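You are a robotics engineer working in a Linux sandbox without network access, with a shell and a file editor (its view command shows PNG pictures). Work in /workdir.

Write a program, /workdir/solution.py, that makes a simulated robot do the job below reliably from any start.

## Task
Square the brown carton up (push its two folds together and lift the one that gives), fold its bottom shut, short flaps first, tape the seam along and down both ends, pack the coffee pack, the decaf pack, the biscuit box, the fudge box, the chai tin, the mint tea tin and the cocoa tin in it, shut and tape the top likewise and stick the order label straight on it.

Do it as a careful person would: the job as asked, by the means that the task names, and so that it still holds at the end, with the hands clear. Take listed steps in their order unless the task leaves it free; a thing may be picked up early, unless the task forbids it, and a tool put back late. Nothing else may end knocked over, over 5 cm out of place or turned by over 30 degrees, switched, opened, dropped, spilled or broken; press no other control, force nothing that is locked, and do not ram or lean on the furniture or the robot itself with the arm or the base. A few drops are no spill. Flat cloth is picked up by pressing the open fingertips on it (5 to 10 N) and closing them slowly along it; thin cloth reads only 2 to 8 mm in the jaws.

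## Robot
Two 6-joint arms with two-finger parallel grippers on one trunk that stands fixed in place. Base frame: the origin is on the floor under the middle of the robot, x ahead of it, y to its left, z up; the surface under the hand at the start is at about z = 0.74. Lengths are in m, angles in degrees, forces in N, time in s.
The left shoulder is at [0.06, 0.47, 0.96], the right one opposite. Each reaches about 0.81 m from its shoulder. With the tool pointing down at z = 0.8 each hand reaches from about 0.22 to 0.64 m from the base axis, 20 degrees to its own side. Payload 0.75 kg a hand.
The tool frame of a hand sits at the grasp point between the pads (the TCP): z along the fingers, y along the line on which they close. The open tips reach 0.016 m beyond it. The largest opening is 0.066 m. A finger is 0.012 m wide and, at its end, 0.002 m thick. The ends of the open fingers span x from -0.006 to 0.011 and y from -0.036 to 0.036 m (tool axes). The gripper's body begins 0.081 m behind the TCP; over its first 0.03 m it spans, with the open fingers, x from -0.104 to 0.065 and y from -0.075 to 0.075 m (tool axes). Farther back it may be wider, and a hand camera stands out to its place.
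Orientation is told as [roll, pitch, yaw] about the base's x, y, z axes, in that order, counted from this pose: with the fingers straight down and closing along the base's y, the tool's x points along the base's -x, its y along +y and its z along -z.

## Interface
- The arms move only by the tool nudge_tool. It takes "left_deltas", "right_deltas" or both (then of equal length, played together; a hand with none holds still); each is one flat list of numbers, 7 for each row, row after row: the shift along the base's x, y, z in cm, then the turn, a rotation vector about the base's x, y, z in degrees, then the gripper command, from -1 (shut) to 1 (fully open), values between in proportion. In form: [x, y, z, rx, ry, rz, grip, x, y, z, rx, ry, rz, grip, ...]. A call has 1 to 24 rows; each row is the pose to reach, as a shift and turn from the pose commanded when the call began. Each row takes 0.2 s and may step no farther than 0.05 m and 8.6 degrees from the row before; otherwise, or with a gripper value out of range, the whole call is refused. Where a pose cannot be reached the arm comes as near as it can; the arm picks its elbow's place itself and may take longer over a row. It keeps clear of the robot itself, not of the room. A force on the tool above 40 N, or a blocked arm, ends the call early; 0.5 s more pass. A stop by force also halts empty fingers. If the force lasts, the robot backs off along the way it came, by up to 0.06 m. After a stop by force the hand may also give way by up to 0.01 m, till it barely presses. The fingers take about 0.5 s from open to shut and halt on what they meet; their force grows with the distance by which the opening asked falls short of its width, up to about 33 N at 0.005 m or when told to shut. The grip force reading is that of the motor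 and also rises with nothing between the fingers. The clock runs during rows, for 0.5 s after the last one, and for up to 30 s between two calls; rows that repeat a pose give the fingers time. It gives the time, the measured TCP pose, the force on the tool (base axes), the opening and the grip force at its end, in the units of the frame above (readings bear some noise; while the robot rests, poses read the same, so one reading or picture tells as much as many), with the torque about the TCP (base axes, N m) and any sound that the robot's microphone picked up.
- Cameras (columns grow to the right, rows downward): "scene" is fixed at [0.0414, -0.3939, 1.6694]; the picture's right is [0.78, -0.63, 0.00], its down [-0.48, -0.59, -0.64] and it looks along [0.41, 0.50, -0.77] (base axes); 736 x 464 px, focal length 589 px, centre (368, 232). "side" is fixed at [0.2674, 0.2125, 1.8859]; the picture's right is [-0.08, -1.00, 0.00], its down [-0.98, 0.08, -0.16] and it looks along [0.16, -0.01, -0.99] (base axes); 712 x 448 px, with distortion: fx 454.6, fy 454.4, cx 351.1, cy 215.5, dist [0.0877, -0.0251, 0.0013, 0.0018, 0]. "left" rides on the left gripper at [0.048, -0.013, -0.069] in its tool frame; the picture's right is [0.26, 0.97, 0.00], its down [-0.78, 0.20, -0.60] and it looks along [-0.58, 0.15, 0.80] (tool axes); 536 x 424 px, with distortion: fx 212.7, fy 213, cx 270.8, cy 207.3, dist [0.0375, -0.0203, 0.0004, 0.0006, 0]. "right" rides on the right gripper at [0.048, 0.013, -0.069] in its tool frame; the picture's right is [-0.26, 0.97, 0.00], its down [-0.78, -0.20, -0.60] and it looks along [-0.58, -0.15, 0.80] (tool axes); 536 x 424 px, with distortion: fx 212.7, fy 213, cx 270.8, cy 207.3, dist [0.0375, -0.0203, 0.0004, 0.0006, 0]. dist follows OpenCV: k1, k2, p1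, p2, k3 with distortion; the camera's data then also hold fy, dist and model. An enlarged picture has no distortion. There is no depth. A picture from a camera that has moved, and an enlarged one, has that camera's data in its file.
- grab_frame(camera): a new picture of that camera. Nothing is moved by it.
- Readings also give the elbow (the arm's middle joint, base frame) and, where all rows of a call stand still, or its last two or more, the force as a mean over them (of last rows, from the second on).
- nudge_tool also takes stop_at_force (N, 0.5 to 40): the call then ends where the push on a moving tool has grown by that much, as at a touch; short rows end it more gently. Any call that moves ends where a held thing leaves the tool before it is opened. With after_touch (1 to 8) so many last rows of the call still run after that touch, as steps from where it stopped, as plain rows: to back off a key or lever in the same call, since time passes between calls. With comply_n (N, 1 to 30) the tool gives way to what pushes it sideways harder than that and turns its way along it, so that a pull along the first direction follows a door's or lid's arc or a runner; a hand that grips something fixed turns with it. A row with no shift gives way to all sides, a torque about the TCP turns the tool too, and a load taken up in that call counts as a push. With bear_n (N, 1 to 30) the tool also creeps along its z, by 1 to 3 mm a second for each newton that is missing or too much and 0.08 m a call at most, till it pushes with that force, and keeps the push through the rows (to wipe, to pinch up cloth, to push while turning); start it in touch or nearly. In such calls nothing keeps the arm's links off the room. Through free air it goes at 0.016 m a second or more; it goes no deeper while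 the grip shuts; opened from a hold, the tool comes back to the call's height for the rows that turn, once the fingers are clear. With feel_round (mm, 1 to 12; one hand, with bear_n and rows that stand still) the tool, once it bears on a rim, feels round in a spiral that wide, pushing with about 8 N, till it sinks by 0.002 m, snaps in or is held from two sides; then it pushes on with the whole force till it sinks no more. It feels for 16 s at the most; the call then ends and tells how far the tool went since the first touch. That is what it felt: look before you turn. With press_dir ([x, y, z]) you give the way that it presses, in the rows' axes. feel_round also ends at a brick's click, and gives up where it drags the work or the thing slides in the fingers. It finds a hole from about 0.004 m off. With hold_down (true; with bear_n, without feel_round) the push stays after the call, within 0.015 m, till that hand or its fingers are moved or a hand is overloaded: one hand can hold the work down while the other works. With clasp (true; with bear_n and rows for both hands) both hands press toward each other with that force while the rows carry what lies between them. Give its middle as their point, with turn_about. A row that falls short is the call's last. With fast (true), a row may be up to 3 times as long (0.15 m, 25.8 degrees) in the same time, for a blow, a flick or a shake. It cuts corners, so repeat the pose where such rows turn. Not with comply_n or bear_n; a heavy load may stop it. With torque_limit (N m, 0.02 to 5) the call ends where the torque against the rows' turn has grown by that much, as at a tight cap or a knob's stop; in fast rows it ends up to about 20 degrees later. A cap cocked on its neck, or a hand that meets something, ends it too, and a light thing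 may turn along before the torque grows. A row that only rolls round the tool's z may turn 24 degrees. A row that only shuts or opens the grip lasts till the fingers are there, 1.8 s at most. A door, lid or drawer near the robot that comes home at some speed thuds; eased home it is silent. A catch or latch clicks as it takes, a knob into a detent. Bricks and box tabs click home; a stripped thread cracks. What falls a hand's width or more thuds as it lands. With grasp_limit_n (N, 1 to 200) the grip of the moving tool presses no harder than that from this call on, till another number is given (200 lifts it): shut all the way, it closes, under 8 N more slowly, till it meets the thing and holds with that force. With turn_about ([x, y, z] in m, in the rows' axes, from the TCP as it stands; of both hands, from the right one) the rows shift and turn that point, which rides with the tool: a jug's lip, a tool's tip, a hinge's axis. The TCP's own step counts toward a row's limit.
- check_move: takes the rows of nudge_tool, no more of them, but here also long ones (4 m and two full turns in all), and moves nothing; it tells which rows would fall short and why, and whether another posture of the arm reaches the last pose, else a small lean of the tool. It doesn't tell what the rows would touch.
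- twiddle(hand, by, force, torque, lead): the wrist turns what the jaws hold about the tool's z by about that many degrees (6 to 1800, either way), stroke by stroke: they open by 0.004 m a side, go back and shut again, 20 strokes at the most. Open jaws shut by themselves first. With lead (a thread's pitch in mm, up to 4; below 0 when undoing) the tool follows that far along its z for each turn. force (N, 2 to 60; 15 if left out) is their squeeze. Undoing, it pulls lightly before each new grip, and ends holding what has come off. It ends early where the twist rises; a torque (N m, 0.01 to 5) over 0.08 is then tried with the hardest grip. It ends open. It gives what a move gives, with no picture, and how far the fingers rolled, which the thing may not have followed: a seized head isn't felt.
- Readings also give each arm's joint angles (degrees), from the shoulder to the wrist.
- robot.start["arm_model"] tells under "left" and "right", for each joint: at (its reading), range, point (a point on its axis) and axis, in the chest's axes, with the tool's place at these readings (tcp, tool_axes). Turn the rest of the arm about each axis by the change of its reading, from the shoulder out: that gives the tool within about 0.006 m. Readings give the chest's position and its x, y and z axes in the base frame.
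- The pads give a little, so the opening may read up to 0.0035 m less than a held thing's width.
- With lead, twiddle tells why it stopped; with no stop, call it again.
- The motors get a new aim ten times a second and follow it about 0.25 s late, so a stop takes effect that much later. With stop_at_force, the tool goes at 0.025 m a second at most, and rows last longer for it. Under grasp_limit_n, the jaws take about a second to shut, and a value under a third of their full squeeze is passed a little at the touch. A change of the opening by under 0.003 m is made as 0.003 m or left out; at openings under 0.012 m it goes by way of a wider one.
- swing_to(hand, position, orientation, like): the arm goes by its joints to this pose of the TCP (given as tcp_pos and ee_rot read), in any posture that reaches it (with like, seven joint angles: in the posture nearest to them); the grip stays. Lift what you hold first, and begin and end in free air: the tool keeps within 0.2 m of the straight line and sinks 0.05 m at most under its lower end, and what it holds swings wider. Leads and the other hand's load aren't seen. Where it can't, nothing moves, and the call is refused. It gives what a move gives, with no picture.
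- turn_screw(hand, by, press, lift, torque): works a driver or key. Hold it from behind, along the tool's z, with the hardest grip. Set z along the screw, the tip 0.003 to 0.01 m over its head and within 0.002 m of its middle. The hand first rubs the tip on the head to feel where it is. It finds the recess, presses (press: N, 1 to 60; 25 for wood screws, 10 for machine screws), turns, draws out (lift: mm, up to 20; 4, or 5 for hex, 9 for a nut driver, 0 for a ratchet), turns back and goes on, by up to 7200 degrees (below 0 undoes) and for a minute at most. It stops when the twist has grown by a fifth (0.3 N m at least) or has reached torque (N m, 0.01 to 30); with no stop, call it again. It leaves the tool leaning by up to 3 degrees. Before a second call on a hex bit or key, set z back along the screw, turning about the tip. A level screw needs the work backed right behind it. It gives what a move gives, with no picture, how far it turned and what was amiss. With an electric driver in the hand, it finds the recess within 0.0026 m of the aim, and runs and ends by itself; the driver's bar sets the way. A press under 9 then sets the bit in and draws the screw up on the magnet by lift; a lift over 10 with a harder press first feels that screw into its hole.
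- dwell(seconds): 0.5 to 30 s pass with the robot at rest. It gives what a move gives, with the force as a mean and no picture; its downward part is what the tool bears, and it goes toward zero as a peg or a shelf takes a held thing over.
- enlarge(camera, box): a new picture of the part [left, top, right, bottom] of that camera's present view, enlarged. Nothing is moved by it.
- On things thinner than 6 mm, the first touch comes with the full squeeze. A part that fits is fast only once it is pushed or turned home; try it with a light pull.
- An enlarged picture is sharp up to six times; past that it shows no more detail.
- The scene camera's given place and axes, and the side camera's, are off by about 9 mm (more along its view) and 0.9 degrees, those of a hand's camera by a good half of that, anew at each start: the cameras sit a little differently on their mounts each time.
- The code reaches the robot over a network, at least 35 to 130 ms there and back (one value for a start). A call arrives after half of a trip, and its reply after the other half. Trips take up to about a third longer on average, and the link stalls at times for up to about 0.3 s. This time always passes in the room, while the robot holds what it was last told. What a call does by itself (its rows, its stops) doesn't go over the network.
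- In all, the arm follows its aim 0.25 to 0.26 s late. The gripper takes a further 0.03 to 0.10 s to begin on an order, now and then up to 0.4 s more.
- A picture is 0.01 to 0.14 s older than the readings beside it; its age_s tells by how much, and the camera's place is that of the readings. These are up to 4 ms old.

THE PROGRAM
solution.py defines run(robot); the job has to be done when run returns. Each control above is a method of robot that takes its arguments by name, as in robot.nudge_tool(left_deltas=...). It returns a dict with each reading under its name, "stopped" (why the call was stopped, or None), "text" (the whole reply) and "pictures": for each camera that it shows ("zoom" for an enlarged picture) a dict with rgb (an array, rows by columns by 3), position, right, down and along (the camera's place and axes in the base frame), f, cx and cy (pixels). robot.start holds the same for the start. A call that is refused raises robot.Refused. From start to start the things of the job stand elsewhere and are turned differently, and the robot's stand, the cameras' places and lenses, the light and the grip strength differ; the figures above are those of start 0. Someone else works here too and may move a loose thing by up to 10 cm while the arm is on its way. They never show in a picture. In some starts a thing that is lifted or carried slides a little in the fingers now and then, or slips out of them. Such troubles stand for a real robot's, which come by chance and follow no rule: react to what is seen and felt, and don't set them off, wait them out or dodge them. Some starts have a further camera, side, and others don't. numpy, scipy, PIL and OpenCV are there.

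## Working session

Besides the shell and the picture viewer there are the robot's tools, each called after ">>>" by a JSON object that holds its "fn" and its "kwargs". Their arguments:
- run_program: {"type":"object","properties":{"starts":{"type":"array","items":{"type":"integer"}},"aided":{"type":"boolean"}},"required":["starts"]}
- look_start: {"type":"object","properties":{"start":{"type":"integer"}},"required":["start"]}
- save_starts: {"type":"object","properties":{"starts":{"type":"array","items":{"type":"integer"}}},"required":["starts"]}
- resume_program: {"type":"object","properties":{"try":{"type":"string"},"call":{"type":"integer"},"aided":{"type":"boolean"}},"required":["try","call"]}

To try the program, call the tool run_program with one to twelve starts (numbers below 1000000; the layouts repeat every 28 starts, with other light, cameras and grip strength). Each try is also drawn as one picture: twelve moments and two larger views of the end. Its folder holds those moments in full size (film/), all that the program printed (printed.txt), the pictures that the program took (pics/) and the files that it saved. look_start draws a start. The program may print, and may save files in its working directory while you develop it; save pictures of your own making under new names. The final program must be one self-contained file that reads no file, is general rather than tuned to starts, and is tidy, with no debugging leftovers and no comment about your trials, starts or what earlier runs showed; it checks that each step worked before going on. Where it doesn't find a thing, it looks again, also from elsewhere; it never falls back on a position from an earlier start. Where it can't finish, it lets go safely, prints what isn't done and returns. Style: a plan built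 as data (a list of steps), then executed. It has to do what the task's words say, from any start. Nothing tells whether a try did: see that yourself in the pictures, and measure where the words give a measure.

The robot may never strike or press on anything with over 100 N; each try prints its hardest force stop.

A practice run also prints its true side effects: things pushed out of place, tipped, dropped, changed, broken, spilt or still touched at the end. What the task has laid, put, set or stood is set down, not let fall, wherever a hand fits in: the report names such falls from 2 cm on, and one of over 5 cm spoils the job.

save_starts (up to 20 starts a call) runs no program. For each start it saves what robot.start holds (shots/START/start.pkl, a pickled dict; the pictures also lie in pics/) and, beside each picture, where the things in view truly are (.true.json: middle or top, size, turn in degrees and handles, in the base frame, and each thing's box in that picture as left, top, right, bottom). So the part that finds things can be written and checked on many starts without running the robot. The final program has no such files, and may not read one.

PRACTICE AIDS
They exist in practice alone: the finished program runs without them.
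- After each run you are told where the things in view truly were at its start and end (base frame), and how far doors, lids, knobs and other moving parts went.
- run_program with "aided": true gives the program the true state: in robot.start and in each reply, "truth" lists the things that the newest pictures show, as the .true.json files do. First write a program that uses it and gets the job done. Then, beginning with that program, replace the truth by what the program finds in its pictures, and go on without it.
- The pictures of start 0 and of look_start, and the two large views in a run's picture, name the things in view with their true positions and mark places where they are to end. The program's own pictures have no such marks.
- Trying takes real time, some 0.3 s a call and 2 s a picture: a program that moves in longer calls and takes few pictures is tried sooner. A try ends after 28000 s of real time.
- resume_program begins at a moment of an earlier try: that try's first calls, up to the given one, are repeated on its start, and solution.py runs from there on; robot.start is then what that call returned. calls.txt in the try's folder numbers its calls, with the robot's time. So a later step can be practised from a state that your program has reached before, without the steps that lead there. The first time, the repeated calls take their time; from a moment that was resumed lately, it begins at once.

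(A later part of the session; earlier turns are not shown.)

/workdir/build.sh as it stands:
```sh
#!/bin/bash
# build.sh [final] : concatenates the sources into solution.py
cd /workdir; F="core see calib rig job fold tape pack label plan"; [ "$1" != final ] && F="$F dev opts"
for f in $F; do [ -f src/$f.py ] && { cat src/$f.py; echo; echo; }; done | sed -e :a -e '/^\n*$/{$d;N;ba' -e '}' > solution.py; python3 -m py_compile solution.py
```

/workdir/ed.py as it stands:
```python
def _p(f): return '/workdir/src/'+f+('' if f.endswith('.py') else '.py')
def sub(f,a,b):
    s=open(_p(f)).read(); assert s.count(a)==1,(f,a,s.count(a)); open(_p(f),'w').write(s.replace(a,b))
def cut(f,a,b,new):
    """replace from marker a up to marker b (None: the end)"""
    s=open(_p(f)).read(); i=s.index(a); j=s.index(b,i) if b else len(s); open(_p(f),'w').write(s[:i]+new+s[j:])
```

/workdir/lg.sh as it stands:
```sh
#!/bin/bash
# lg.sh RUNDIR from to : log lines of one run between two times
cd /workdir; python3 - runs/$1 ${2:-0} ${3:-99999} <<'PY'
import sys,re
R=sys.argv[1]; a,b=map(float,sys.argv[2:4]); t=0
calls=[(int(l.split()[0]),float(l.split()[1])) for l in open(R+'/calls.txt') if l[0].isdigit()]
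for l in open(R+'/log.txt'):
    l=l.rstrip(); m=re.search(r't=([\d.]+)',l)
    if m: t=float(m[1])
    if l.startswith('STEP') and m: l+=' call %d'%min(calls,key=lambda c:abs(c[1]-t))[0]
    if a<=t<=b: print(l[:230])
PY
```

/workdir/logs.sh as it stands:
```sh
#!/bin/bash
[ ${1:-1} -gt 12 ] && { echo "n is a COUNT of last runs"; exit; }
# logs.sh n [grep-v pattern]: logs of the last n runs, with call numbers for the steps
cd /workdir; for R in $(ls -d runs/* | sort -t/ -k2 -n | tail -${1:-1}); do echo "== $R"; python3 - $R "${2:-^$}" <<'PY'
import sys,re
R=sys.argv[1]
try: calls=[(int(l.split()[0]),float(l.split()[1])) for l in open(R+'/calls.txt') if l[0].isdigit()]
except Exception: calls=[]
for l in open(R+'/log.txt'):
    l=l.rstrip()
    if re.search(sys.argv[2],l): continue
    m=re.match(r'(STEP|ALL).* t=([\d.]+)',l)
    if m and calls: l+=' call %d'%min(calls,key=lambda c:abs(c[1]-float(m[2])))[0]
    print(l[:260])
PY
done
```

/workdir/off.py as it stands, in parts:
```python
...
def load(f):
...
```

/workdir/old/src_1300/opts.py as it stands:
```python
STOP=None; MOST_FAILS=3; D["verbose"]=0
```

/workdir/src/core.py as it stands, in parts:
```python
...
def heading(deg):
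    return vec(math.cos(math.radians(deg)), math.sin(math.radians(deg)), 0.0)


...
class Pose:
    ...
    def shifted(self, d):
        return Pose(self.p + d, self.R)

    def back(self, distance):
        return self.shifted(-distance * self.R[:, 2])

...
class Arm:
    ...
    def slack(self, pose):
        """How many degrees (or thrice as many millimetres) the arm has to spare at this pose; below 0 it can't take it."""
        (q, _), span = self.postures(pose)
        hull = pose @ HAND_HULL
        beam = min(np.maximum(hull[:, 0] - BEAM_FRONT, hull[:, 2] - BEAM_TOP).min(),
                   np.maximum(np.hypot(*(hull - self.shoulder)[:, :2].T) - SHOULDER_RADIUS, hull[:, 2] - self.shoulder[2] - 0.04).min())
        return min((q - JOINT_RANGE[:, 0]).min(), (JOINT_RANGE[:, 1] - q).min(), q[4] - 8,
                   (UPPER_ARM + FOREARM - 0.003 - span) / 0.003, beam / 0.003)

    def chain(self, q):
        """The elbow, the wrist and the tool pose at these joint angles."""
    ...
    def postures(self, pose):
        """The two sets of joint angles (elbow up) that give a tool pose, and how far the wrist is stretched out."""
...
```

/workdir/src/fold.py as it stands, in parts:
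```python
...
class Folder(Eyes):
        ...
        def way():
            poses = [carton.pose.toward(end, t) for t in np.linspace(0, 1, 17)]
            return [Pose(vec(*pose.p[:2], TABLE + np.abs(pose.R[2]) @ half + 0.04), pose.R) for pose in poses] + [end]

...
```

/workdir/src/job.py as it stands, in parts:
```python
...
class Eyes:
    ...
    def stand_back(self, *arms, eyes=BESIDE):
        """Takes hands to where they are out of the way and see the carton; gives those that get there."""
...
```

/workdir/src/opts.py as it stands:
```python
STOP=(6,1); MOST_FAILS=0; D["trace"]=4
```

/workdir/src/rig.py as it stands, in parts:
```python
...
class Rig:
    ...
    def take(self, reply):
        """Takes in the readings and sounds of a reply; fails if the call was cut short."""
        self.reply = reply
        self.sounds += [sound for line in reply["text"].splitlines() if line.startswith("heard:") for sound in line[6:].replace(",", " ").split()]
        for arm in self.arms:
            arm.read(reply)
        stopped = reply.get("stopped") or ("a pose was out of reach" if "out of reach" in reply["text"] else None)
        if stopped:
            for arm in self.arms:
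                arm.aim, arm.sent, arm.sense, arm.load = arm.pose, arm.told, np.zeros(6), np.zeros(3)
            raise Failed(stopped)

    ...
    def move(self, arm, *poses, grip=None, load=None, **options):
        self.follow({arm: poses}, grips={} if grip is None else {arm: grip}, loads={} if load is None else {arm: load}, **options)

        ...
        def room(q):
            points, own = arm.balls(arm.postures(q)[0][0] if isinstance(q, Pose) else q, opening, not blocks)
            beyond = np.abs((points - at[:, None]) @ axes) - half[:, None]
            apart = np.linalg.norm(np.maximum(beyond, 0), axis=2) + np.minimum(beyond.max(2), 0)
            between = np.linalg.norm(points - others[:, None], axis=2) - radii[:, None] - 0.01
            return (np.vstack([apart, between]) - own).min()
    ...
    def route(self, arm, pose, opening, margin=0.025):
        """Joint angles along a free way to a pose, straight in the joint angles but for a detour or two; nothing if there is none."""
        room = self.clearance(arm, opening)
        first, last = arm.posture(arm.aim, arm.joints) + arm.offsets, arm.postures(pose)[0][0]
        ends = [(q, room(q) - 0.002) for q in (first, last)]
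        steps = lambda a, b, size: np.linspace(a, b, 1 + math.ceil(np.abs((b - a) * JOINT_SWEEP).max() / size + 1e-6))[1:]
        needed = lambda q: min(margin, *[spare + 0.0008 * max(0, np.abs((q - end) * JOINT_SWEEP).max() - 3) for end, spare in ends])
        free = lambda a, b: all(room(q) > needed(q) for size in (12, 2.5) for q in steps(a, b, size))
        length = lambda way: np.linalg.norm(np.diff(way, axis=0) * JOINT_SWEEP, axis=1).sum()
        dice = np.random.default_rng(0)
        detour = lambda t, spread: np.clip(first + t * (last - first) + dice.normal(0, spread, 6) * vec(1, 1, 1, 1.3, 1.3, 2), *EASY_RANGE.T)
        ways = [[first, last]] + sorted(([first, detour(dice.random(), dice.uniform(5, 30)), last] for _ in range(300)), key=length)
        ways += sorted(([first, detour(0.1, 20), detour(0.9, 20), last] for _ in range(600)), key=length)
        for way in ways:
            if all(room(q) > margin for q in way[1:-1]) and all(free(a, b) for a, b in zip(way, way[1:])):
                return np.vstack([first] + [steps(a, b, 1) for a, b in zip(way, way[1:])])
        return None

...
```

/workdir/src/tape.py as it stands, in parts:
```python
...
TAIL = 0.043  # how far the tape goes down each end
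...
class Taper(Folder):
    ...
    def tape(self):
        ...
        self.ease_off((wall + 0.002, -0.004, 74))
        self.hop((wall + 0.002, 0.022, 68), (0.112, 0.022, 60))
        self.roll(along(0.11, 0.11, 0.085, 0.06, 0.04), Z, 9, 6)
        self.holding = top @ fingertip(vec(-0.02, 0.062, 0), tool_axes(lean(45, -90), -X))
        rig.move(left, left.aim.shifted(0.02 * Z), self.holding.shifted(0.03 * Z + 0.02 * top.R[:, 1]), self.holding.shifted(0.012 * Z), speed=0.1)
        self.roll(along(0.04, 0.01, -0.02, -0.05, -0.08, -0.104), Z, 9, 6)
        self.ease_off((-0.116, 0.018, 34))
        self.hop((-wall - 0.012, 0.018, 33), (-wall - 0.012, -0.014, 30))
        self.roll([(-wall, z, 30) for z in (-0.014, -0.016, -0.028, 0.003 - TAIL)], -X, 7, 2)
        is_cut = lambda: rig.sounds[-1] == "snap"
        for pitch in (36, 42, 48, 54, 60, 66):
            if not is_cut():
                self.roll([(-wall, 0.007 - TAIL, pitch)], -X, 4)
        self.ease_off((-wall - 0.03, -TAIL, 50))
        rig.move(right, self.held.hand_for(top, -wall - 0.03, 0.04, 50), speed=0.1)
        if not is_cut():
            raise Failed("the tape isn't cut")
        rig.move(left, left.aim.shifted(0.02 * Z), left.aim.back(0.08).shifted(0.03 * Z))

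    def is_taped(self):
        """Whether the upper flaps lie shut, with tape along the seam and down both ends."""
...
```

>>> {"fn": "resume_program", "kwargs": {"try": "167_start10", "call": 187, "aided": true}}

```text
start 10: the program ran to its end; ended at 340 s after 39 calls; force stops 0; side effects: none; picture: runs/169_start10/film.png
truly, at the start (base frame, m): brown carton middle [0.45, 0.115, 0.742], turned -90.0 degrees; coffee pack middle [0.318, 0.311, 0.757], turned 126.0 degrees; brown carton inside top [0.405, 0.115, 0.828], turned -90.0 degrees; decaf pack middle [0.425, 0.33, 0.757], turned -92.0 degrees; biscuit box middle [0.677, 0.221, 0.755], turned -89.0 degrees; fudge box middle [0.663, 0.393, 0.754], turned -169.0 degrees; chai tin middle [0.341, 0.417, 0.758], turned -91.0 degrees; mint tea tin middle [0.512, 0.537, 0.758], turned -115.0 degrees; cocoa tin middle [0.43, 0.463, 0.758], turned -116.0 degrees; order label middle [0.695, -0.27, 0.815], turned -90.0 degrees; brown carton back bottom flap middle [0.356, -0.055, 0.752], turned to 0.0 degrees (shut 90.0, open 0.0); brown carton front bottom flap middle [0.356, 0.115, 0.742], turned to 0.0 degrees (shut 90.0, open 0.0); brown carton left bottom flap middle [0.36, 0.15, 0.749], turned to 0.0 degrees (shut 90.0, open 0.0); brown carton back wall middle [0.45, -0.055, 0.752], turned to 178.0 degrees (shut 90.0, open 0.0); brown carton left wall middle [0.45, 0.15, 0.749], turned to 2.0 degrees (shut 90.0, open 0.0); brown carton back top flap middle [0.544, -0.055, 0.752], turned to 0.0 degrees (shut 90.0, open 0.0)
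truly, at the end (base frame, m): brown carton middle [0.415, 0.042, 0.792], turned -21.0 degrees; coffee pack middle [0.319, 0.325, 0.757], turned 130.0 degrees; decaf pack middle [0.425, 0.33, 0.757], turned -92.0 degrees; biscuit box middle [0.677, 0.221, 0.755], turned -89.0 degrees; fudge box middle [0.663, 0.393, 0.754], turned -169.0 degrees; chai tin middle [0.341, 0.417, 0.758], turned -91.0 degrees; mint tea tin middle [0.512, 0.537, 0.758], turned -115.0 degrees; cocoa tin middle [0.43, 0.463, 0.758], turned -116.0 degrees; order label middle [0.695, -0.27, 0.815], turned -90.0 degrees; brown carton back top flap middle [0.359, -0.123, 0.886], turned to -0.4 degrees (shut 90.0, open 0.0); brown carton front top flap middle [0.415, 0.041, 0.886], turned to 1.2 degrees (shut 90.0, open 0.0); brown carton back wall middle [0.359, -0.122, 0.792], turned to 92.2 degrees (shut 90.0, open 0.0); brown carton left top flap middle [0.273, 0.003, 0.882], turned to -0.0 degrees (shut 90.0, open 0.0); brown carton back bottom flap middle [0.374, -0.082, 0.742], turned to 90.2 degrees (shut 90.0, open 0.0); brown carton front bottom flap middle [0.4, 0.002, 0.742], turned to 90.3 degrees (shut 90.0, open 0.0); brown carton right top flap middle [0.501, -0.084, 0.882], turned to -0.0 degrees (shut 90.0, open 0.0)
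truly, parts that move: brown carton back bottom flap turns from 90 (shut) to 0 (open) degrees: 0 at the start, 0 to 90.3 on the way, 90.2 at the end; brown carton front bottom flap turns from 90 (shut) to 0 (open) degrees: 0 at the start, 0 to 90.4 on the way, 90.3 at the end; brown carton left bottom flap turns from 90 (shut) to 0 (open) degrees: 0 at the start, 0 to 93.7 on the way, 91.7 at the end; brown carton back wall turns from 90 (shut) to 0 (open) degrees: 178 at the start, 92.2 to 178 on the way, 92.2 at the end; brown carton left wall turns from 90 (shut) to 0 (open) degrees: 2 at the start, 2 to 87.8 on the way, 87.8 at the end; brown carton back top flap turns from 90 (shut) to 0 (open) degrees: 0 at the start, -0.4 to 0.1 on the way, -0.4 at the end; brown carton right wall turns from 90 (shut) to 0 (open) degrees: 87.8 at the start, 87.8 to 87.8 on the way, 87.8 at the end; brown carton right bottom flap turns from 90 (shut) to 0 (open) degrees: 92.4 at the start, 90.5 to 92.4 on the way, 90.5 at the end
```

>>> {"fn": "resume_program", "kwargs": {"try": "167_start33", "call": 186, "aided": true}}

```text
start 33: the program ran to its end; ended at 348 s after 39 calls; force stops 2, the hardest at 40 N; side effects: none; picture: runs/170_start33/film.png
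truly, at the start (base frame, m): brown carton middle [0.404, 0.021, 0.742], turned -68.0 degrees; coffee pack middle [0.341, 0.291, 0.757], turned -17.0 degrees; brown carton inside top [0.363, 0.004, 0.828], turned -68.0 degrees; decaf pack middle [0.584, 0.496, 0.757], turned 74.0 degrees; biscuit box middle [0.338, 0.536, 0.755], turned -69.0 degrees; fudge box middle [0.477, 0.249, 0.754], turned 46.0 degrees; chai tin middle [0.311, 0.382, 0.758], turned -159.0 degrees; mint tea tin middle [0.62, 0.116, 0.758], turned -107.0 degrees; cocoa tin middle [0.423, 0.418, 0.758], turned -43.0 degrees; order label middle [0.686, -0.287, 0.815], turned -70.0 degrees; brown carton left bottom flap middle [0.308, 0.019, 0.749], turned to 0.0 degrees (shut 90.0, open 0.0); brown carton front bottom flap middle [0.317, -0.015, 0.742], turned to 0.0 degrees (shut 90.0, open 0.0); brown carton left wall middle [0.391, 0.053, 0.749], turned to 2.0 degrees (shut 90.0, open 0.0); brown carton back bottom flap middle [0.381, -0.172, 0.752], turned to 0.0 degrees (shut 90.0, open 0.0); brown carton left top flap middle [0.474, 0.087, 0.749], turned to 0.0 degrees (shut 90.0, open 0.0); brown carton front top flap middle [0.491, 0.056, 0.742], turned to 0.0 degrees (shut 90.0, open 0.0)
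truly, at the end (base frame, m): brown carton middle [0.404, 0.036, 0.792], turned -18.0 degrees; coffee pack middle [0.341, 0.291, 0.757], turned -17.0 degrees; brown carton inside top [0.376, -0.047, 0.748], turned -18.0 degrees; decaf pack middle [0.584, 0.496, 0.757], turned 74.0 degrees; biscuit box middle [0.338, 0.536, 0.755], turned -69.0 degrees; fudge box middle [0.477, 0.249, 0.754], turned 45.0 degrees; chai tin middle [0.311, 0.382, 0.758], turned -159.0 degrees; mint tea tin middle [0.62, 0.116, 0.758], turned -107.0 degrees; cocoa tin middle [0.423, 0.418, 0.758], turned -43.0 degrees; order label middle [0.686, -0.287, 0.815], turned -70.0 degrees; brown carton back top flap middle [0.355, -0.131, 0.886], turned to -0.1 degrees (shut 90.0, open 0.0); brown carton front top flap middle [0.404, 0.035, 0.886], turned to 1.0 degrees (shut 90.0, open 0.0); brown carton back wall middle [0.355, -0.131, 0.792], turned to 92.0 degrees (shut 90.0, open 0.0); brown carton left top flap middle [0.264, -0.009, 0.882], turned to 0.2 degrees (shut 90.0, open 0.0); brown carton front bottom flap middle [0.39, -0.005, 0.742], turned to 90.3 degrees (shut 90.0, open 0.0); brown carton back bottom flap middle [0.368, -0.09, 0.742], turned to 90.2 degrees (shut 90.0, open 0.0)
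truly, parts that move: brown carton left bottom flap turns from 90 (shut) to 0 (open) degrees: 0 at the start, 0 to 154.3 on the way, 91.3 at the end; brown carton front bottom flap turns from 90 (shut) to 0 (open) degrees: 0 at the start, -0.7 to 90.4 on the way, 90.3 at the end; brown carton left wall turns from 90 (shut) to 0 (open) degrees: 2 at the start, 2 to 135 on the way, 88 at the end; brown carton back bottom flap turns from 90 (shut) to 0 (open) degrees: 0 at the start, -1.2 to 90.4 on the way, 90.2 at the end; brown carton left top flap turns from 90 (shut) to 0 (open) degrees: 0 at the start, 0 to 0.2 on the way, 0.2 at the end; brown carton front top flap turns from 90 (shut) to 0 (open) degrees: 0 at the start, 0 to 2.3 on the way, 1 at the end; brown carton back top flap turns from 90 (shut) to 0 (open) degrees: 0 at the start, -0.4 to 0.9 on the way, -0.1 at the end; brown carton back wall turns from 90 (shut) to 0 (open) degrees: 178 at the start, 45 to 178 on the way, 92 at the end
```

```bash
cd /workdir; ./logs.sh 2 | cut -c1-150
```

```text
== runs/169_start10
resume (np.float64(0.0), (6, 0))
STEP 6.0 turn_over  t=306.3 call 187
   t=322.4 l tip(439,35,843) e(5,3,2) F(-2,8,1) r tip(380,-138,842) e(2,-2,1) F(-4,-7,5) box(405,-46,878) x(95,-32,0) phi88 bB=90 fB=90 lB=94
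   t=323.9 l tip(438,36,908) e(4,4,-5) F(4,6,-5) r tip(377,-136,910) e(-1,-1,-4) F(-1,-6,-7) box(404,-44,945) x(94,-34,1) phi88 bB=90 fB=90 lB=94
   t=324.9 l tip(442,36,948) e(8,3,-2) F(3,7,-4) r tip(378,-136,945) e(0,-1,-4) F(-3,-6,-6) box(406,-44,982) x(93,-36,2) phi88 bB=90 fB=90 lB=94
   t=326.4 l tip(449,36,954) e(9,5,3) F(-1,11,1) r tip(383,-136,947) e(-1,1,-3) F(-11,-11,3) box(395,-38,976) x(79,-33,52) phi88 bB=90 fB=90 lB=94
   t=327.8 l tip(455,34,953) e(9,6,3) F(-4,13,1) r tip(388,-138,947) e(-1,1,-3) F(-9,-11,3) box(391,-35,959) x(43,-19,88) phi88 bB=90 fB=90 lB=94
   t=329.3 l tip(461,32,952) e(10,6,2) F(-5,12,0) r tip(393,-139,948) e(-3,2,-3) F(-10,-11,3) box(397,-35,938) x(-4,1,100) phi88 bB=90 fB=90 lB=93
   t=331.1 l tip(467,30,951) e(9,5,1) F(-1,12,1) r tip(400,-141,948) e(-2,2,-3) F(-10,-12,2) box(412,-42,920) x(-50,21,84) phi88 bB=90 fB=90 lB=93
   t=332.3 l tip(471,28,951) e(8,5,1) F(-6,13,1) r tip(404,-143,948) e(-2,1,-3) F(-9,-11,3) box(428,-49,912) x(-76,32,57) phi88 bB=90 fB=90 lB=92
   t=333.7 l tip(469,26,894) e(6,3,4) F(-2,9,2) r tip(405,-145,888) e(-2,0,-3) F(-5,-8,4) box(428,-50,853) x(-77,30,56) phi88 bB=90 fB=90 lB=92 rB=91
   t=335.0 l tip(469,26,893) e(7,3,3) F(-3,8,0) r tip(405,-145,888) e(-1,0,-2) F(-5,-8,3) box(428,-50,853) x(-77,30,56) phi88 bB=90 fB=90 lB=92 rB=91
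   t=336.4 l tip(423,41,849) e(5,3,-1) F(6,4,-4) r tip(361,-130,850) e(-1,0,-1) F(-1,-4,2) box(400,-43,809) x(-93,36,10) phi88 bB=90 fB=90 lB=92 rB=90
   t=337.4 l tip(410,45,837) e(4,3,6) F(5,4,0) r tip(347,-126,831) e(-3,0,-1) F(0,-5,3) box(390,-39,794) x(-93,37,0) phi88 bB=90 fB=90 lB=92 rB=90
   t=338.9 l tip(417,70,846) e(2,1,2) F(5,-2,-5) r tip(339,-152,845) e(-1,0,0) F(-1,-2,-5) box(387,-40,792) x(-93,36,0) phi88 bB=90 fB=90 lB=92
   t=340.3 l tip(428,98,903) e(3,-1,3) F(5,-1,-6) r tip(330,-182,902) e(0,1,1) F(2,-2,-6) box(387,-40,792) x(-93,36,0) phi88 bB=90 fB=90
STEP 6.1 stop t=340.3 call 223
== runs/170_start33
resume (np.float64(0.0), (6, 0))
STEP 6.0 turn_over  t=311.9 call 186
   t=329.5 l tip(434,29,843) e(1,1,2) F(-2,8,4) r tip(377,-140,842) e(2,-1,1) F(-3,-6,2) box(394,-52,876) x(94,-33,0) phi88 fB=90 bB=90 lB=94
   t=331.1 l tip(435,30,909) e(3,1,-5) F(9,3,-5) r tip(377,-139,913) e(2,0,-1) F(0,-6,-8) box(395,-49,945) x(94,-34,1) phi88 fB=90 bB=90 lB=94
   t=332.2 l tip(436,29,946) e(4,0,-4) F(2,6,-4) r tip(376,-139,949) e(1,0,-1) F(-2,-7,-6) box(396,-49,981) x(94,-35,2) phi88 fB=90 bB=90 lB=94
   t=333.8 l tip(442,28,950) e(4,1,0) F(-3,10,1) r tip(381,-141,949) e(0,0,-2) F(-8,-11,2) box(384,-45,971) x(75,-29,59) phi88 fB=90 bB=90 lB=93
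   t=335.4 l tip(448,26,949) e(4,1,-1) F(-7,12,0) r tip(386,-143,948) e(0,0,-2) F(-9,-11,3) box(384,-45,947) x(21,-9,97) phi88 fB=90 bB=90 lB=93
   t=336.9 l tip(453,24,948) e(3,1,-2) F(-6,11,1) r tip(392,-145,948) e(-1,0,-2) F(-10,-12,3) box(396,-49,927) x(-34,11,93) phi88 fB=90 bB=90 lB=93
   t=338.3 l tip(459,21,949) e(3,1,-1) F(-7,11,0) r tip(398,-146,948) e(-1,1,-2) F(-8,-10,2) box(414,-56,917) x(-74,26,62) phi88 fB=90 bB=90 lB=92
   t=339.6 l tip(464,19,948) e(3,0,-2) F(-7,12,1) r tip(404,-148,948) e(0,1,-2) F(-9,-11,3) box(432,-63,913) x(-91,32,26) phi88 fB=90 bB=90 lB=92
   t=341.1 l tip(463,19,891) e(2,1,0) F(-4,9,2) r tip(406,-149,890) e(2,0,0) F(-3,-8,3) box(433,-63,855) x(-91,31,27) phi88 fB=90 bB=90 lB=92
   t=342.4 l tip(463,19,891) e(2,1,0) F(-3,9,1) r tip(406,-149,890) e(2,0,0) F(-4,-7,2) box(433,-63,856) x(-91,31,26) phi88 fB=90 bB=90 lB=92
   t=344.1 l tip(419,35,848) e(2,1,-2) F(6,2,-2) r tip(360,-133,852) e(1,0,1) F(1,-3,3) box(401,-53,818) x(-93,32,-18) phi88 fB=90 bB=90 lB=91
   t=345.3 l tip(406,39,833) e(1,1,2) F(3,2,1) r tip(348,-130,832) e(1,-1,1) F(0,-2,3) box(383,-46,801) x(-94,33,-5) phi88 fB=90 bB=90 lB=91
   t=346.8 l tip(413,66,843) e(0,1,-1) F(5,-2,-5) r tip(338,-154,846) e(0,2,2) F(0,-2,-4) box(379,-47,792) x(-95,32,0) phi88 bB=90 fB=90
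   t=348.2 l tip(426,94,899) e(1,-1,-1) F(6,-1,-5) r tip(328,-184,903) e(1,1,3) F(1,-1,-6) box(379,-47,792) x(-95,32,0) phi88 fB=90 bB=90
STEP 6.1 stop t=348.2 call 222
```

```bash
cd /workdir; ls runs/167_start12 | grep -v pkl; ls runs/167_start12/*tape.pkl; cat uv.py | head -30; ./lg.sh 167_start12 895 1000
```

```text
calls.txt
end.png
film
film.png
log.txt
pics
printed.txt
s0497.png
solution.py
runs/167_start12/v0315_tape.pkl
runs/167_start12/v0319_tape.pkl
runs/167_start12/v0325_tape.pkl
runs/167_start12/v0355_tape.pkl
runs/167_start12/v0986_tape.pkl
runs/167_start12/v0990_tape.pkl
runs/167_start12/v0996_tape.pkl
from off import *
ims=[]
for pat in sys.argv[2:]:
  for f in sorted(glob.glob('runs/%s*/%s*.pkl'%(sys.argv[1],pat))):
    V,d=load(f); print(f,len(V))
    ims+=[draw(v,carton) for v in V]
sheet(ims,3 if len(ims)>4 else 2,0.9 if len(ims)>4 else 1.1)
   check t=899 q0.78 gun (-4,0,0) [0.1 1.2 1. ] err (-4,-4,-1) yaw 0.5 tilt -0.2
STEP 16.3 tape  t=899.0 call 564
   check t=911 q0.87 gun (-2,-1,1) [0.1 1.6 1. ] err (-1,-6,0) yaw 1.5 tilt 0.4
   check t=914 q0.87 gun (-2,-1,1) [-0.   1.5  1.1] err (-1,-5,1) yaw 2.1 tilt 0.4
   check t=915 q0.87 gun (-2,-1,1) [0.  1.6 1.1] err (-1,-6,0) yaw 2.1 tilt 0.3
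   check t=916 q0.87 gun (-2,-1,1) [0.  1.5 1.4] err (-1,-6,1) yaw 1.6 tilt 0.3
   check t=923 q0.80 gun (0,-1,1) [0.3 3.2 1.8] err (-1,-5,1) yaw 0.2 tilt 0.5
   check t=946 q0.75 gun (0,-1,1) [0.4 3.3 1.6] err (-1,-5,-2) yaw 0.2 tilt 0.0
  >> t=952.0 heard: snap, rip, snap, rip
  >> t=954.2 heard: snap
STEP 16.4 put_gun  t=959.5 call 611
   check t=974 q0.79 gun (-1,1,-1) [-0.2  3.5  0.8] err (-4,-4,-1) yaw 0.8 tilt 0.6
   set down t=978.5 | r p(364,-504,769) e(0,0,-2) r0.4 F(-1,0,4) o51.8
   confirm True q0.90 tape(-5,-2,1)
   watch t=987 m0.96 q0.91 n4 est (393,-52,793) y-22 sh87 U(87,86,85,90) | err(-3,-2,1) -0.8 up(0,0,10) phi88 bT=90 fT=90 lT=90 rT=90
   taped share 1.00
   taped share 1.00
   taped share 1.00
STEP 17.0 take_label  t=996.2 call 630
   confirm True q0.85 orde(1,-4,89)
```

```bash
cd /workdir; cat > u18.py <<'E'
import sys,pickle,glob,cv2,numpy as np
ims=[]
for f in sys.argv[1:]:
    d=pickle.load(open(f,'rb')); v=d['views'][0]; im=cv2.imdecode(v['jpg'],1)[:,:,::-1]
    im=cv2.resize(np.ascontiguousarray(im[70:370,90:450]),None,fx=1.25,fy=1.25,interpolation=cv2.INTER_CUBIC); im=np.clip(im*(130/im.mean())*0.8,0,255).astype(np.uint8)
    cv2.putText(im,f[5:],(4,14),0,0.45,(255,255,0),1); ims.append(im)
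while len(ims)%3: ims.append(ims[0]*0)
cv2.imwrite('v/a.png',np.vstack([np.hstack(ims[i:i+3]) for i in range(0,len(ims),3)])[:,:,::-1])
E
python3 u18.py runs/167_start12/v0325_tape.pkl runs/167_start12/v0990_tape.pkl runs/167_start12/v0996_tape.pkl $(ls runs/167_start11/*tape.pkl | tail -1) $(ls runs/167_start32/*tape.pkl | tail -1) $(ls runs/167_start33/*tape.pkl | tail -1)
```

```text
(no output)
```

View /workdir/v/a.png

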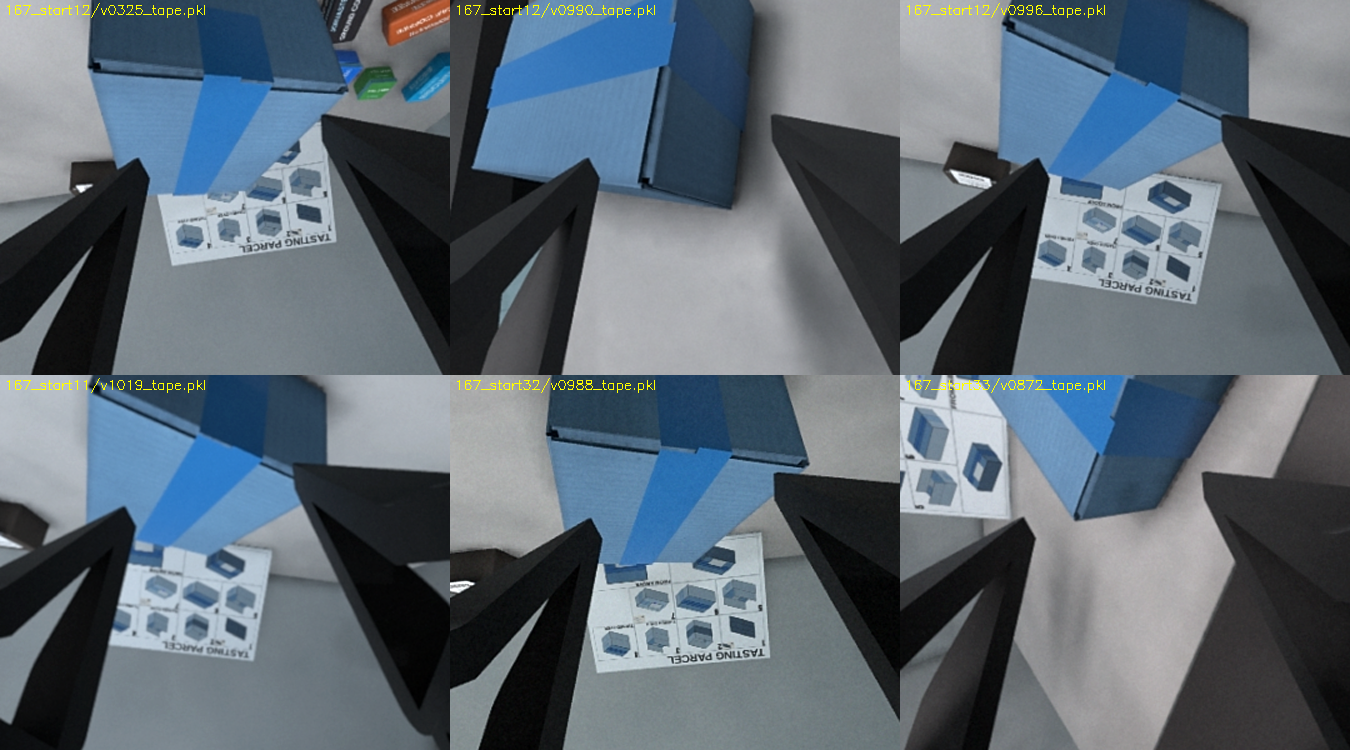

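```bash
cd /workdir; for R in $(ls -d runs/1[2-6]* | sort -t/ -k2 -n); do s=$(grep -h "snap" $R/log.txt 2>/dev/null | sed 's/ *>> //; s/heard: //' | tr '\n' '|'); [ -n "$s" ] && echo "$R $s"; done | tail -32; sed -n '/^def tape_gun/,/^def order_label/p' src/see.py
```

```text
runs/122_start6 t=814.0 snap|
runs/123_start6 t=829.7 rip, snap, rip|t=832.6 snap|
runs/124_start0 t=244.4 snap|
runs/131_start0 t=233.1 snap|
runs/131_start1 t=226.2 snap|t=761.3 snap, rip|t=792.4 rip, snap, rip|t=795.1 snap|
runs/131_start2 t=231.7 snap|t=777.1 rip, snap, rip|t=779.8 snap|
runs/131_start3 t=292.0 snap|t=772.3 snap, rip|t=804.2 rip, snap, rip|t=807.0 snap|
runs/132_start1 t=796.1 rip, snap, rip|t=799.5 snap|
runs/133_start1 t=791.2 rip, snap, rip|t=793.9 snap|
runs/135_start1 t=760.3 snap, rip|t=795.4 snap, rip|t=798.3 snap|
runs/136_start1 t=790.4 snap, rip|t=799.3 snap|
runs/137_start1 t=792.4 snap|
runs/141_start6 t=241.9 snap|t=774.6 snap|
runs/141_start7 t=228.9 snap|t=772.7 snap|
runs/141_start8 t=224.9 snap|t=758.6 snap|t=876.8 snap|t=993.4 snap|t=1108.8 snap, rip|t=1110.7 snap|
runs/152_start12 t=241.6 snap|t=752.5 rip, snap, rip|t=789.3 snap|
runs/152_start13 t=238.2 snap|t=758.1 snap|
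runs/152_start9 t=237.9 snap|t=762.4 snap|
runs/167_start10 t=271.6 snap|
runs/167_start11 t=299.6 snap|t=974.5 snap, rip|t=977.6 snap|
runs/167_start12 t=281.2 snap|t=952.0 snap, rip, snap, rip|t=954.2 snap|
runs/167_start32 t=317.9 snap|t=943.7 snap, rip|t=945.8 snap|
runs/167_start33 t=275.4 snap|t=836.1 snap, rip|t=838.3 snap|
def tape_gun():
    """The gun lying on its side, about the middle of its outline: x runs from the handle to the roller."""
    handle, roll = (RED, (0.1305, 0.022, 0.03), (-0.08825, -0.017, 0.014)), (0.036, 0.0085, 0.005)
    parts = [(RED, block(*handle[1:], 0.006)), (ROLL, drum(0.054, 0.048, roll)), (RED, drum(0.0357, 0.001, roll + 0.0474 * Z))]
    gun = Thing("tape gun", [(colour, edges_of(shape)) for colour, shape in parts],
                [handle, (RED, (0.06, 0.06, 0.002), (*roll[:2], 0.052))], 360, ((0.307, 0.125, 0.058), (0, 0, 0)))
    gun.weight, gun.centre, gun.contact = 5.5, vec(0.025, -0.005, 0.029), vec(0.1415, -0.0505, 0.029)
    gun.balls = np.array([[x, -0.017, 0.029, 0.02] for x in (-0.14, -0.11, -0.08)]
                         + [[0.036, 0.0085, 0.029, 0.06], [0.095, -0.025, 0.029, 0.035], [0.138, -0.044, 0.029, 0.032]])
    return gun


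def order_label(height=0.075):
```

```bash
cd /workdir; echo 'STOP=(16,4); MOST_FAILS=0; D["verbose"]=1' > src/opts.py; ./build.sh; tail -1 solution.py; diff old/src_1240/tape.py src/tape.py | head -5; ls old
```

```text
STOP=(16,4); MOST_FAILS=0; D["verbose"]=1
31,34c31,36
<         """The hand's poses, by height, over its pose at the lying gun; a little askew if the wrist can't turn so far."""
<         over = lambda twist: lambda height: pose.turned(Z, twist).shifted(height * Z)
<         return best_of([(less(ease(self.right, [over(twist)(0.09), over(twist)(0)], enough=3), abs(twist) / 10), over(twist))
<                         for twist in range(-12, 13, 2)], "reach the gun")
src
src_0830
src_0930
src_0945
src_1130
src_1150
src_1240
src_1300
```

>>> {"fn": "resume_program", "kwargs": {"try": "167_start12", "call": 564, "aided": true}}

```text
start 12: the program ran to its end; ended at 959 s after 48 calls; force stops 0; side effects: tp gun is still touched; picture: runs/171_start12/film.png
truly, at the start (base frame, m): brown carton middle [0.404, -0.045, 0.742], turned -87.0 degrees; coffee pack middle [0.385, 0.144, 0.757], turned -180.0 degrees; brown carton inside top [0.359, -0.047, 0.828], turned -87.0 degrees; decaf pack middle [0.41, 0.262, 0.757], turned -63.0 degrees; biscuit box middle [0.572, 0.379, 0.755], turned 175.0 degrees; fudge box middle [0.581, 0.043, 0.754], turned 75.0 degrees; chai tin middle [0.292, 0.344, 0.758], turned -31.0 degrees; mint tea tin middle [0.555, 0.261, 0.758], turned -97.0 degrees; cocoa tin middle [0.501, 0.178, 0.758], turned 166.0 degrees; order label middle [0.758, -0.345, 0.815], turned -107.0 degrees; brown carton left bottom flap middle [0.312, -0.014, 0.749], turned to 0.0 degrees (shut 90.0, open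 0.0); brown carton front bottom flap middle [0.31, -0.05, 0.742], turned to 0.0 degrees (shut 90.0, open 0.0); brown carton left wall middle [0.402, -0.01, 0.749], turned to 2.0 degrees (shut 90.0, open 0.0); brown carton back bottom flap middle [0.319, -0.219, 0.752], turned to 0.0 degrees (shut 90.0, open 0.0); brown carton back wall middle [0.412, -0.215, 0.752], turned to 178.0 degrees (shut 90.0, open 0.0); brown carton left top flap middle [0.492, -0.005, 0.749], turned to 0.0 degrees (shut 90.0, open 0.0)
truly, at the end (base frame, m): brown carton middle [0.424, 0.031, 0.792], turned -21.0 degrees; coffee pack middle [0.367, 0.025, 0.764], turned 159.0 degrees; brown carton inside top [0.393, -0.05, 0.748], turned -21.0 degrees; decaf pack middle [0.467, -0.013, 0.764], turned -21.0 degrees; biscuit box middle [0.327, -0.088, 0.762], turned 156.0 degrees; fudge box middle [0.425, -0.129, 0.761], turned 159.0 degrees; chai tin middle [0.448, -0.074, 0.765], turned 69.0 degrees; mint tea tin middle [0.402, -0.056, 0.762], turned 162.0 degrees; cocoa tin middle [0.347, -0.034, 0.765], turned 160.0 degrees; order label middle [0.758, -0.345, 0.815], turned -107.0 degrees; red tape gun middle [0.197, 0.033, 1.019], turned -24.0 degrees; brown carton front top flap middle [0.408, -0.009, 0.843], turned to 90.3 degrees (shut 90.0, open 0.0); brown carton left top flap middle [0.322, -0.022, 0.839], turned to 90.0 degrees (shut 90.0, open 0.0); brown carton right top flap middle [0.468, -0.08, 0.839], turned to 90.0 degrees (shut 90.0, open 0.0); brown carton back top flap middle [0.382, -0.092, 0.843], turned to 90.2 degrees (shut 90.0, open 0.0); brown carton front bottom flap middle [0.408, -0.009, 0.742], turned to 90.0 degrees (shut 90.0, open 0.0)
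truly, parts that move: brown carton left bottom flap turns from 90 (shut) to 0 (open) degrees: 0 at the start, 0 to 154.9 on the way, 89.7 at the end; brown carton front bottom flap turns from 90 (shut) to 0 (open) degrees: 0 at the start, 0 to 90.4 on the way, 90 at the end; brown carton left wall turns from 90 (shut) to 0 (open) degrees: 2 at the start, 2 to 135 on the way, 88.2 at the end; brown carton back bottom flap turns from 90 (shut) to 0 (open) degrees: 0 at the start, -4.5 to 90.4 on the way, 90.1 at the end; brown carton back wall turns from 90 (shut) to 0 (open) degrees: 178 at the start, 45 to 178 on the way, 91.8 at the end; brown carton left top flap turns from 90 (shut) to 0 (open) degrees: 0 at the start, 0 to 129.5 on the way, 90 at the end; brown carton front top flap turns from 90 (shut) to 0 (open) degrees: 0 at the start, -0.1 to 90.3 on the way, 90.3 at the end; brown carton back top flap turns from 90 (shut) to 0 (open) degrees: 0 at the start, -0.7 to 90.3 on the way, 90.2 at the end
```

```bash
cd /workdir; ./logs.sh 1 | cut -c1-150
```

```text
== runs/171_start12
resume (np.float64(0.0), (16, 3))
STEP 16.3 tape  t=899.0 call 564
     t=904.1 roller (217,-109,-22) tilt 20.0 skew -53.6 pitch 39 F(-3,-1,2) load 0.0 o21.6 left (-1,3,2)
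     t=909.3 roller (168,-4,-7) tilt 1.9 skew -0.5 pitch 72 F(-2,-2,0) load 0.0 o21.6 left (-1,3,2)
     t=910.5 roller (159,3,-30) tilt -0.7 skew -0.4 pitch 78 F(0,-1,4) load 0.0 o21.6 left (-1,3,2)
   check t=910 q0.87 gun (-2,-1,1) [0.  1.5 1. ] err (0,-6,1) yaw 0.3 tilt 0.0
     t=911.7 roller (153,-5,-41) tilt 0.9 skew -0.0 pitch 78 F(-3,-3,-3) load 0.0 o21.6 left (-1,3,2)
     t=912.5 roller (153,1,-36) tilt 0.1 skew 0.2 pitch 78 F(0,-1,4) load 0.0 o21.6 left (-1,3,2)
     t=913.5 roller (137,-1,-46) tilt 0.4 skew 0.6 pitch 78 F(3,2,4) load 1.0 o21.6 left (-1,3,2)
   check t=914 q0.88 gun (-2,-1,1) [0.1 1.5 1.1] err (-1,-6,1) yaw 1.7 tilt 0.6
     t=914.6 roller (137,-3,-44) tilt 0.8 skew 0.9 pitch 78 F(1,-2,2) load 2.0 o21.6 left (-1,3,2)
   check t=915 q0.87 gun (-2,-1,1) [0.  1.6 1.2] err (-2,-6,1) yaw 1.7 tilt 0.3
     t=915.7 roller (136,1,-37) tilt 0.8 skew 1.8 pitch 77 F(1,-2,-2) load 4.0 o21.6 left (-1,3,2)
   check t=916 q0.87 gun (-2,-1,1) [-0.1  1.5  1.4] err (-2,-5,1) yaw 1.0 tilt 0.1
     t=916.9 roller (132,4,-36) tilt 0.4 skew 2.7 pitch 77 F(7,4,0) load 6.5 o22.0 left (-1,3,2) rip
     t=917.7 roller (127,2,-41) tilt 0.7 skew 3.0 pitch 78 F(9,2,7) load 9.0 o22.0 left (-1,3,2)
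     t=918.7 roller (124,0,-28) tilt 1.0 skew 3.4 pitch 78 F(5,-3,4) load 9.0 o22.3 left (-1,3,2) rip
     t=919.8 roller (123,0,-10) tilt 1.2 skew 3.5 pitch 76 F(5,-2,4) load 9.0 o22.3 left (-1,3,2) rip
     t=921.0 roller (137,0,-11) tilt 0.5 skew 0.1 pitch 75 F(3,4,2) load 0.0 o21.6 left (-1,3,2)
     t=922.8 roller (113,1,18) tilt 0.3 skew -0.0 pitch 60 F(2,6,-1) load 0.0 o21.6 left (-1,3,2)
   check t=923 q0.80 gun (0,-1,1) [0.2 3.4 1.8] err (-2,-6,1) yaw 0.2 tilt 0.5
     t=923.9 roller (115,-3,22) tilt 0.2 skew -0.4 pitch 60 F(-1,-3,3) load 0.0 o21.6 left (-1,3,2)
     t=925.1 roller (110,-3,14) tilt 0.8 skew 0.8 pitch 59 F(2,5,5) load 9.0 o21.6 left (-1,3,2) rip
     t=925.9 roller (111,-2,14) tilt 0.7 skew 0.9 pitch 59 F(-1,-2,9) load 11.0 o21.6 left (-1,3,2)
     t=927.1 roller (90,-2,14) tilt 1.1 skew 1.0 pitch 56 F(1,2,8) load 11.0 o21.6 left (-1,3,2) rip
     t=928.4 roller (65,-2,14) tilt 1.3 skew 0.8 pitch 53 F(1,3,9) load 11.5 o21.6 left (-1,3,2) rip
     t=929.6 roller (45,0,14) tilt 1.1 skew 0.9 pitch 51 F(1,1,9) load 11.4 o21.6 left (-1,3,2) rip
     t=932.8 roller (45,0,14) tilt 1.2 skew 1.0 pitch 50 F(0,0,10) load 11.4 o21.6 left (-1,0,-1)
     t=934.6 roller (45,0,13) tilt 1.2 skew 1.1 pitch 50 F(1,0,9) load 11.6 o21.6 left (0,-2,5)
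     t=936.0 roller (16,-2,13) tilt 1.7 skew 0.6 pitch 47 F(1,0,9) load 11.4 o21.6 left (0,-2,5) rip
     t=937.5 roller (-14,-1,13) tilt 1.6 skew 0.8 pitch 44 F(1,-3,7) load 11.6 o21.6 left (0,-2,5) rip
     t=938.9 roller (-45,-1,13) tilt 1.7 skew 0.5 pitch 41 F(1,-2,8) load 12.6 o21.6 left (0,-2,5) rip
     t=940.3 roller (-76,-1,12) tilt 1.9 skew 0.4 pitch 37 F(3,-2,7) load 13.2 o21.6 left (0,-2,5) rip
     t=941.5 roller (-100,-2,11) tilt 2.1 skew 0.7 pitch 35 F(3,-2,7) load 14.3 o22.0 left (0,-2,5) rip
     t=943.1 roller (-114,0,25) tilt -0.8 skew -0.2 pitch 33 F(1,-3,2) load 0.0 o21.6 left (0,-2,5)
     t=945.0 roller (-145,0,-5) tilt -1.1 skew -0.3 pitch 29 F(0,1,2) load 0.0 o21.6 left (0,-2,5)
   check t=945 q0.76 gun (0,-1,1) [0.5 3.7 1.7] err (-2,-4,-1) yaw 0.7 tilt 0.5
     t=946.2 roller (-146,-1,-13) tilt 0.1 skew 0.0 pitch 29 F(3,-3,1) load 0.0 o21.6 left (0,-2,5)
     t=947.5 roller (-132,0,-14) tilt -0.3 skew -0.1 pitch 30 F(-9,3,2) load 7.0 o22.0 left (-3,-4,5) rip
     t=948.3 roller (-132,1,-14) tilt -0.4 skew -0.2 pitch 30 F(-7,3,3) load 6.2 o21.6 left (-4,-4,5)
     t=949.3 roller (-131,1,-26) tilt -1.0 skew -0.3 pitch 30 F(-7,1,3) load 6.3 o22.0 left (-4,-4,5)
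     t=950.3 roller (-131,1,-38) tilt -1.0 skew -0.2 pitch 30 F(-6,2,3) load 6.3 o22.0 left (-4,-4,5) rip
     t=951.3 roller (-131,-2,-44) tilt -0.6 skew -0.8 pitch 36 F(-5,3,0) load 3.9 o22.0 left (-4,-4,5)
     t=952.5 roller (-131,-1,-40) tilt 0.1 skew -1.1 pitch 42 F(-5,3,1) load 4.0 o22.0 left (-4,-4,5)
  >> t=953.5 heard: snap
     t=953.5 roller (-131,-1,-37) tilt 0.2 skew -1.0 pitch 48 F(-5,3,2) load 4.0 o22.0 left (-4,-4,5)
     t=954.8 roller (-168,-2,-43) tilt 0.1 skew 0.2 pitch 50 F(2,-3,-1) load 0.0 o22.0 left (-4,-4,5)
     t=956.4 roller (-165,0,35) tilt 0.9 skew 0.1 pitch 50 F(-1,-1,0) load 0.0 o22.0 left (-4,-4,5)
     t=958.8 roller (-165,1,36) tilt 0.8 skew 0.0 pitch 50 F(0,-1,0) load 0.0 o22.0 left (4,1,-4)
STEP 16.4 stop t=958.8 call 610
```

```bash
cd /workdir; cat > /tmp/e.py <<'E'
from ed import *
sub('tape','(-0.014, -0.016, -0.028, 0.003 - TAIL)','(-0.014, -0.016, -0.028, 0.005 - TAIL)')
sub('tape','(-wall, 0.007 - TAIL, pitch)','(-wall, 0.012 - TAIL, pitch)')
sub('tape','''        rig.move(left, left.aim.shifted(0.02 * Z), left.aim.back(0.08).shifted(0.03 * Z))
''','''        rig.move(left, left.aim.shifted(0.02 * Z), left.aim.back(0.08).shifted(0.03 * Z))
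        self.stand_back(left)
''')
sub('core','''        (q, _), span = self.postures(pose)
        hull =''','''        (q, _), span = self.postures(pose)
        q, hull = q - self.offsets,''')
sub('rig','''        stopped = reply.get("stopped") or ("a pose was out of reach" if "out of reach" in reply["text"] else None)
''','''        short = np.array(re.findall(r"short by ([\\d.]+) m and ([\\d.]+) degrees", reply["text"]), float).reshape(-1, 2)
        stopped = reply.get("stopped") or ("a pose was out of reach" if np.any(short > (0.012, 4)) else None)
''')
sub('rig','''        length = lambda way:''','''        is_open = lambda q: (arm.chain(q)[1] - arm.shoulder) @ heading(-arm.side * q[0]) > 0.14 and room(q) > margin
        length = lambda way:''')
sub('rig','if all(room(q) > margin for q in way[1:-1]) and','if all(map(is_open, way[1:-1])) and')
E
./py /tmp/e.py; grep -n "q, hull" src/core.py; grep -h "out of reach" runs/*/log.txt | sed 's/t=[0-9.]*//; s/[0-9]\+/N/g' | sort | uniq -c | sort -rn | head -12 | cut -c1-220; ./lg.sh 167_start33 345 440
```

```text
209:        q, hull = q - self.offsets, pose @ HAND_HULL
     28   >>  left hand out of reach, approached as far as the arm can: row N (row N: the arm would meet the robot's body; short by N.N m and N.N degrees)
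      8   >>  right hand out of reach, approached as far as the arm can: row N (row N: joint N at its end (N is at the shoulder); short by N.N m and N.N degrees)
      7   >>  right hand out of reach, approached as far as the arm can: row N (row N: the arm would meet the robot's body; short by N.N m and N.N degrees)
      6   >>  left hand out of reach, approached as far as the arm can: row N (row N: joint N at its end (N is at the shoulder); short by N.N m and N.N degrees)
      5   >>  left hand out of reach, approached as far as the arm can: row N (row N: the arm can't take that pose from this posture; short by N.N m and N.N degrees)
      4 shut and tape the top: a pose was out of reach
      4 shut and tape the bottom: a pose was out of reach
      2   >>  right hand out of reach, approached as far as the arm can: row N (row N: the arm can't take that pose from this posture; short by N.N m and N.N degrees)
      1 quit: a pose was out of reach
      1 pack the decaf pack: a pose was out of reach
      1 <run_path>.Failed: a pose was out of reach
      1   >>  right hand out of reach, approached as far as the arm can: row N (row N: the arm is stretched; short by N.N m and N.N degrees)
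   watch t=346 m0.98 q0.95 n4 est (386,-48,793) y-19 sh88 U(0,2,0,0) | err(3,0,1) -0.6 up(0,0,10) phi88
   taped share 0.00
STEP 7.0 watch  t=346.2 call 204
   watch t=354 m0.98 q0.92 n4 est (386,-48,793) y-19 sh88 U(0,2,0,0) | err(3,0,1) -0.4 up(0,0,10) phi88
STEP 7.1 shift -55 t=353.9 call 210
   watch t=375 m0.98 q0.89 n4 est (391,-48,793) y-55 sh87 U(0,2,0,-1) | err(4,1,1) -0.4 up(0,0,10) phi88
STEP 7.2 pack coffee pack t=375.0 call 224
   confirm True q0.91 coff(2,1,0)
   confirm True q0.93 coff(2,1,0)
   lifted coffee pack t=388 left g(2,0,32) z(0,0,-100) o47.7
   set down t=398.6 | l p(402,16,795) e(2,3,6) r0.8 F(1,-2,2) o65.8
   inside True fit 0.69 at(-32,57,-79) yaw -4 tilt 4
STEP 8.0 watch  t=406.2 call 245
   watch t=411 m0.98 q0.91 n4 est (395,-43,793) y-55 sh87 U(0,1,0,-1) | err(4,1,1) -1.0 up(0,0,10) phi88
STEP 8.1 shift -55 t=411.0 call 250
STEP 8.2 pack decaf pack t=411.0 call 250
   confirm True q0.91 deca(2,0,0)
   pick_out True q0.90 deca(2,-1,0)
   confirm True q0.90 deca(2,-1,0)
   confirm True q0.90 deca(3,0,0)
   confirm True q0.92 deca(3,1,-1)
   confirm True q0.92 deca(2,0,-1)
   lifted decaf pack t=429 left g(-4,0,32) z(41,0,-91) o47.7
```

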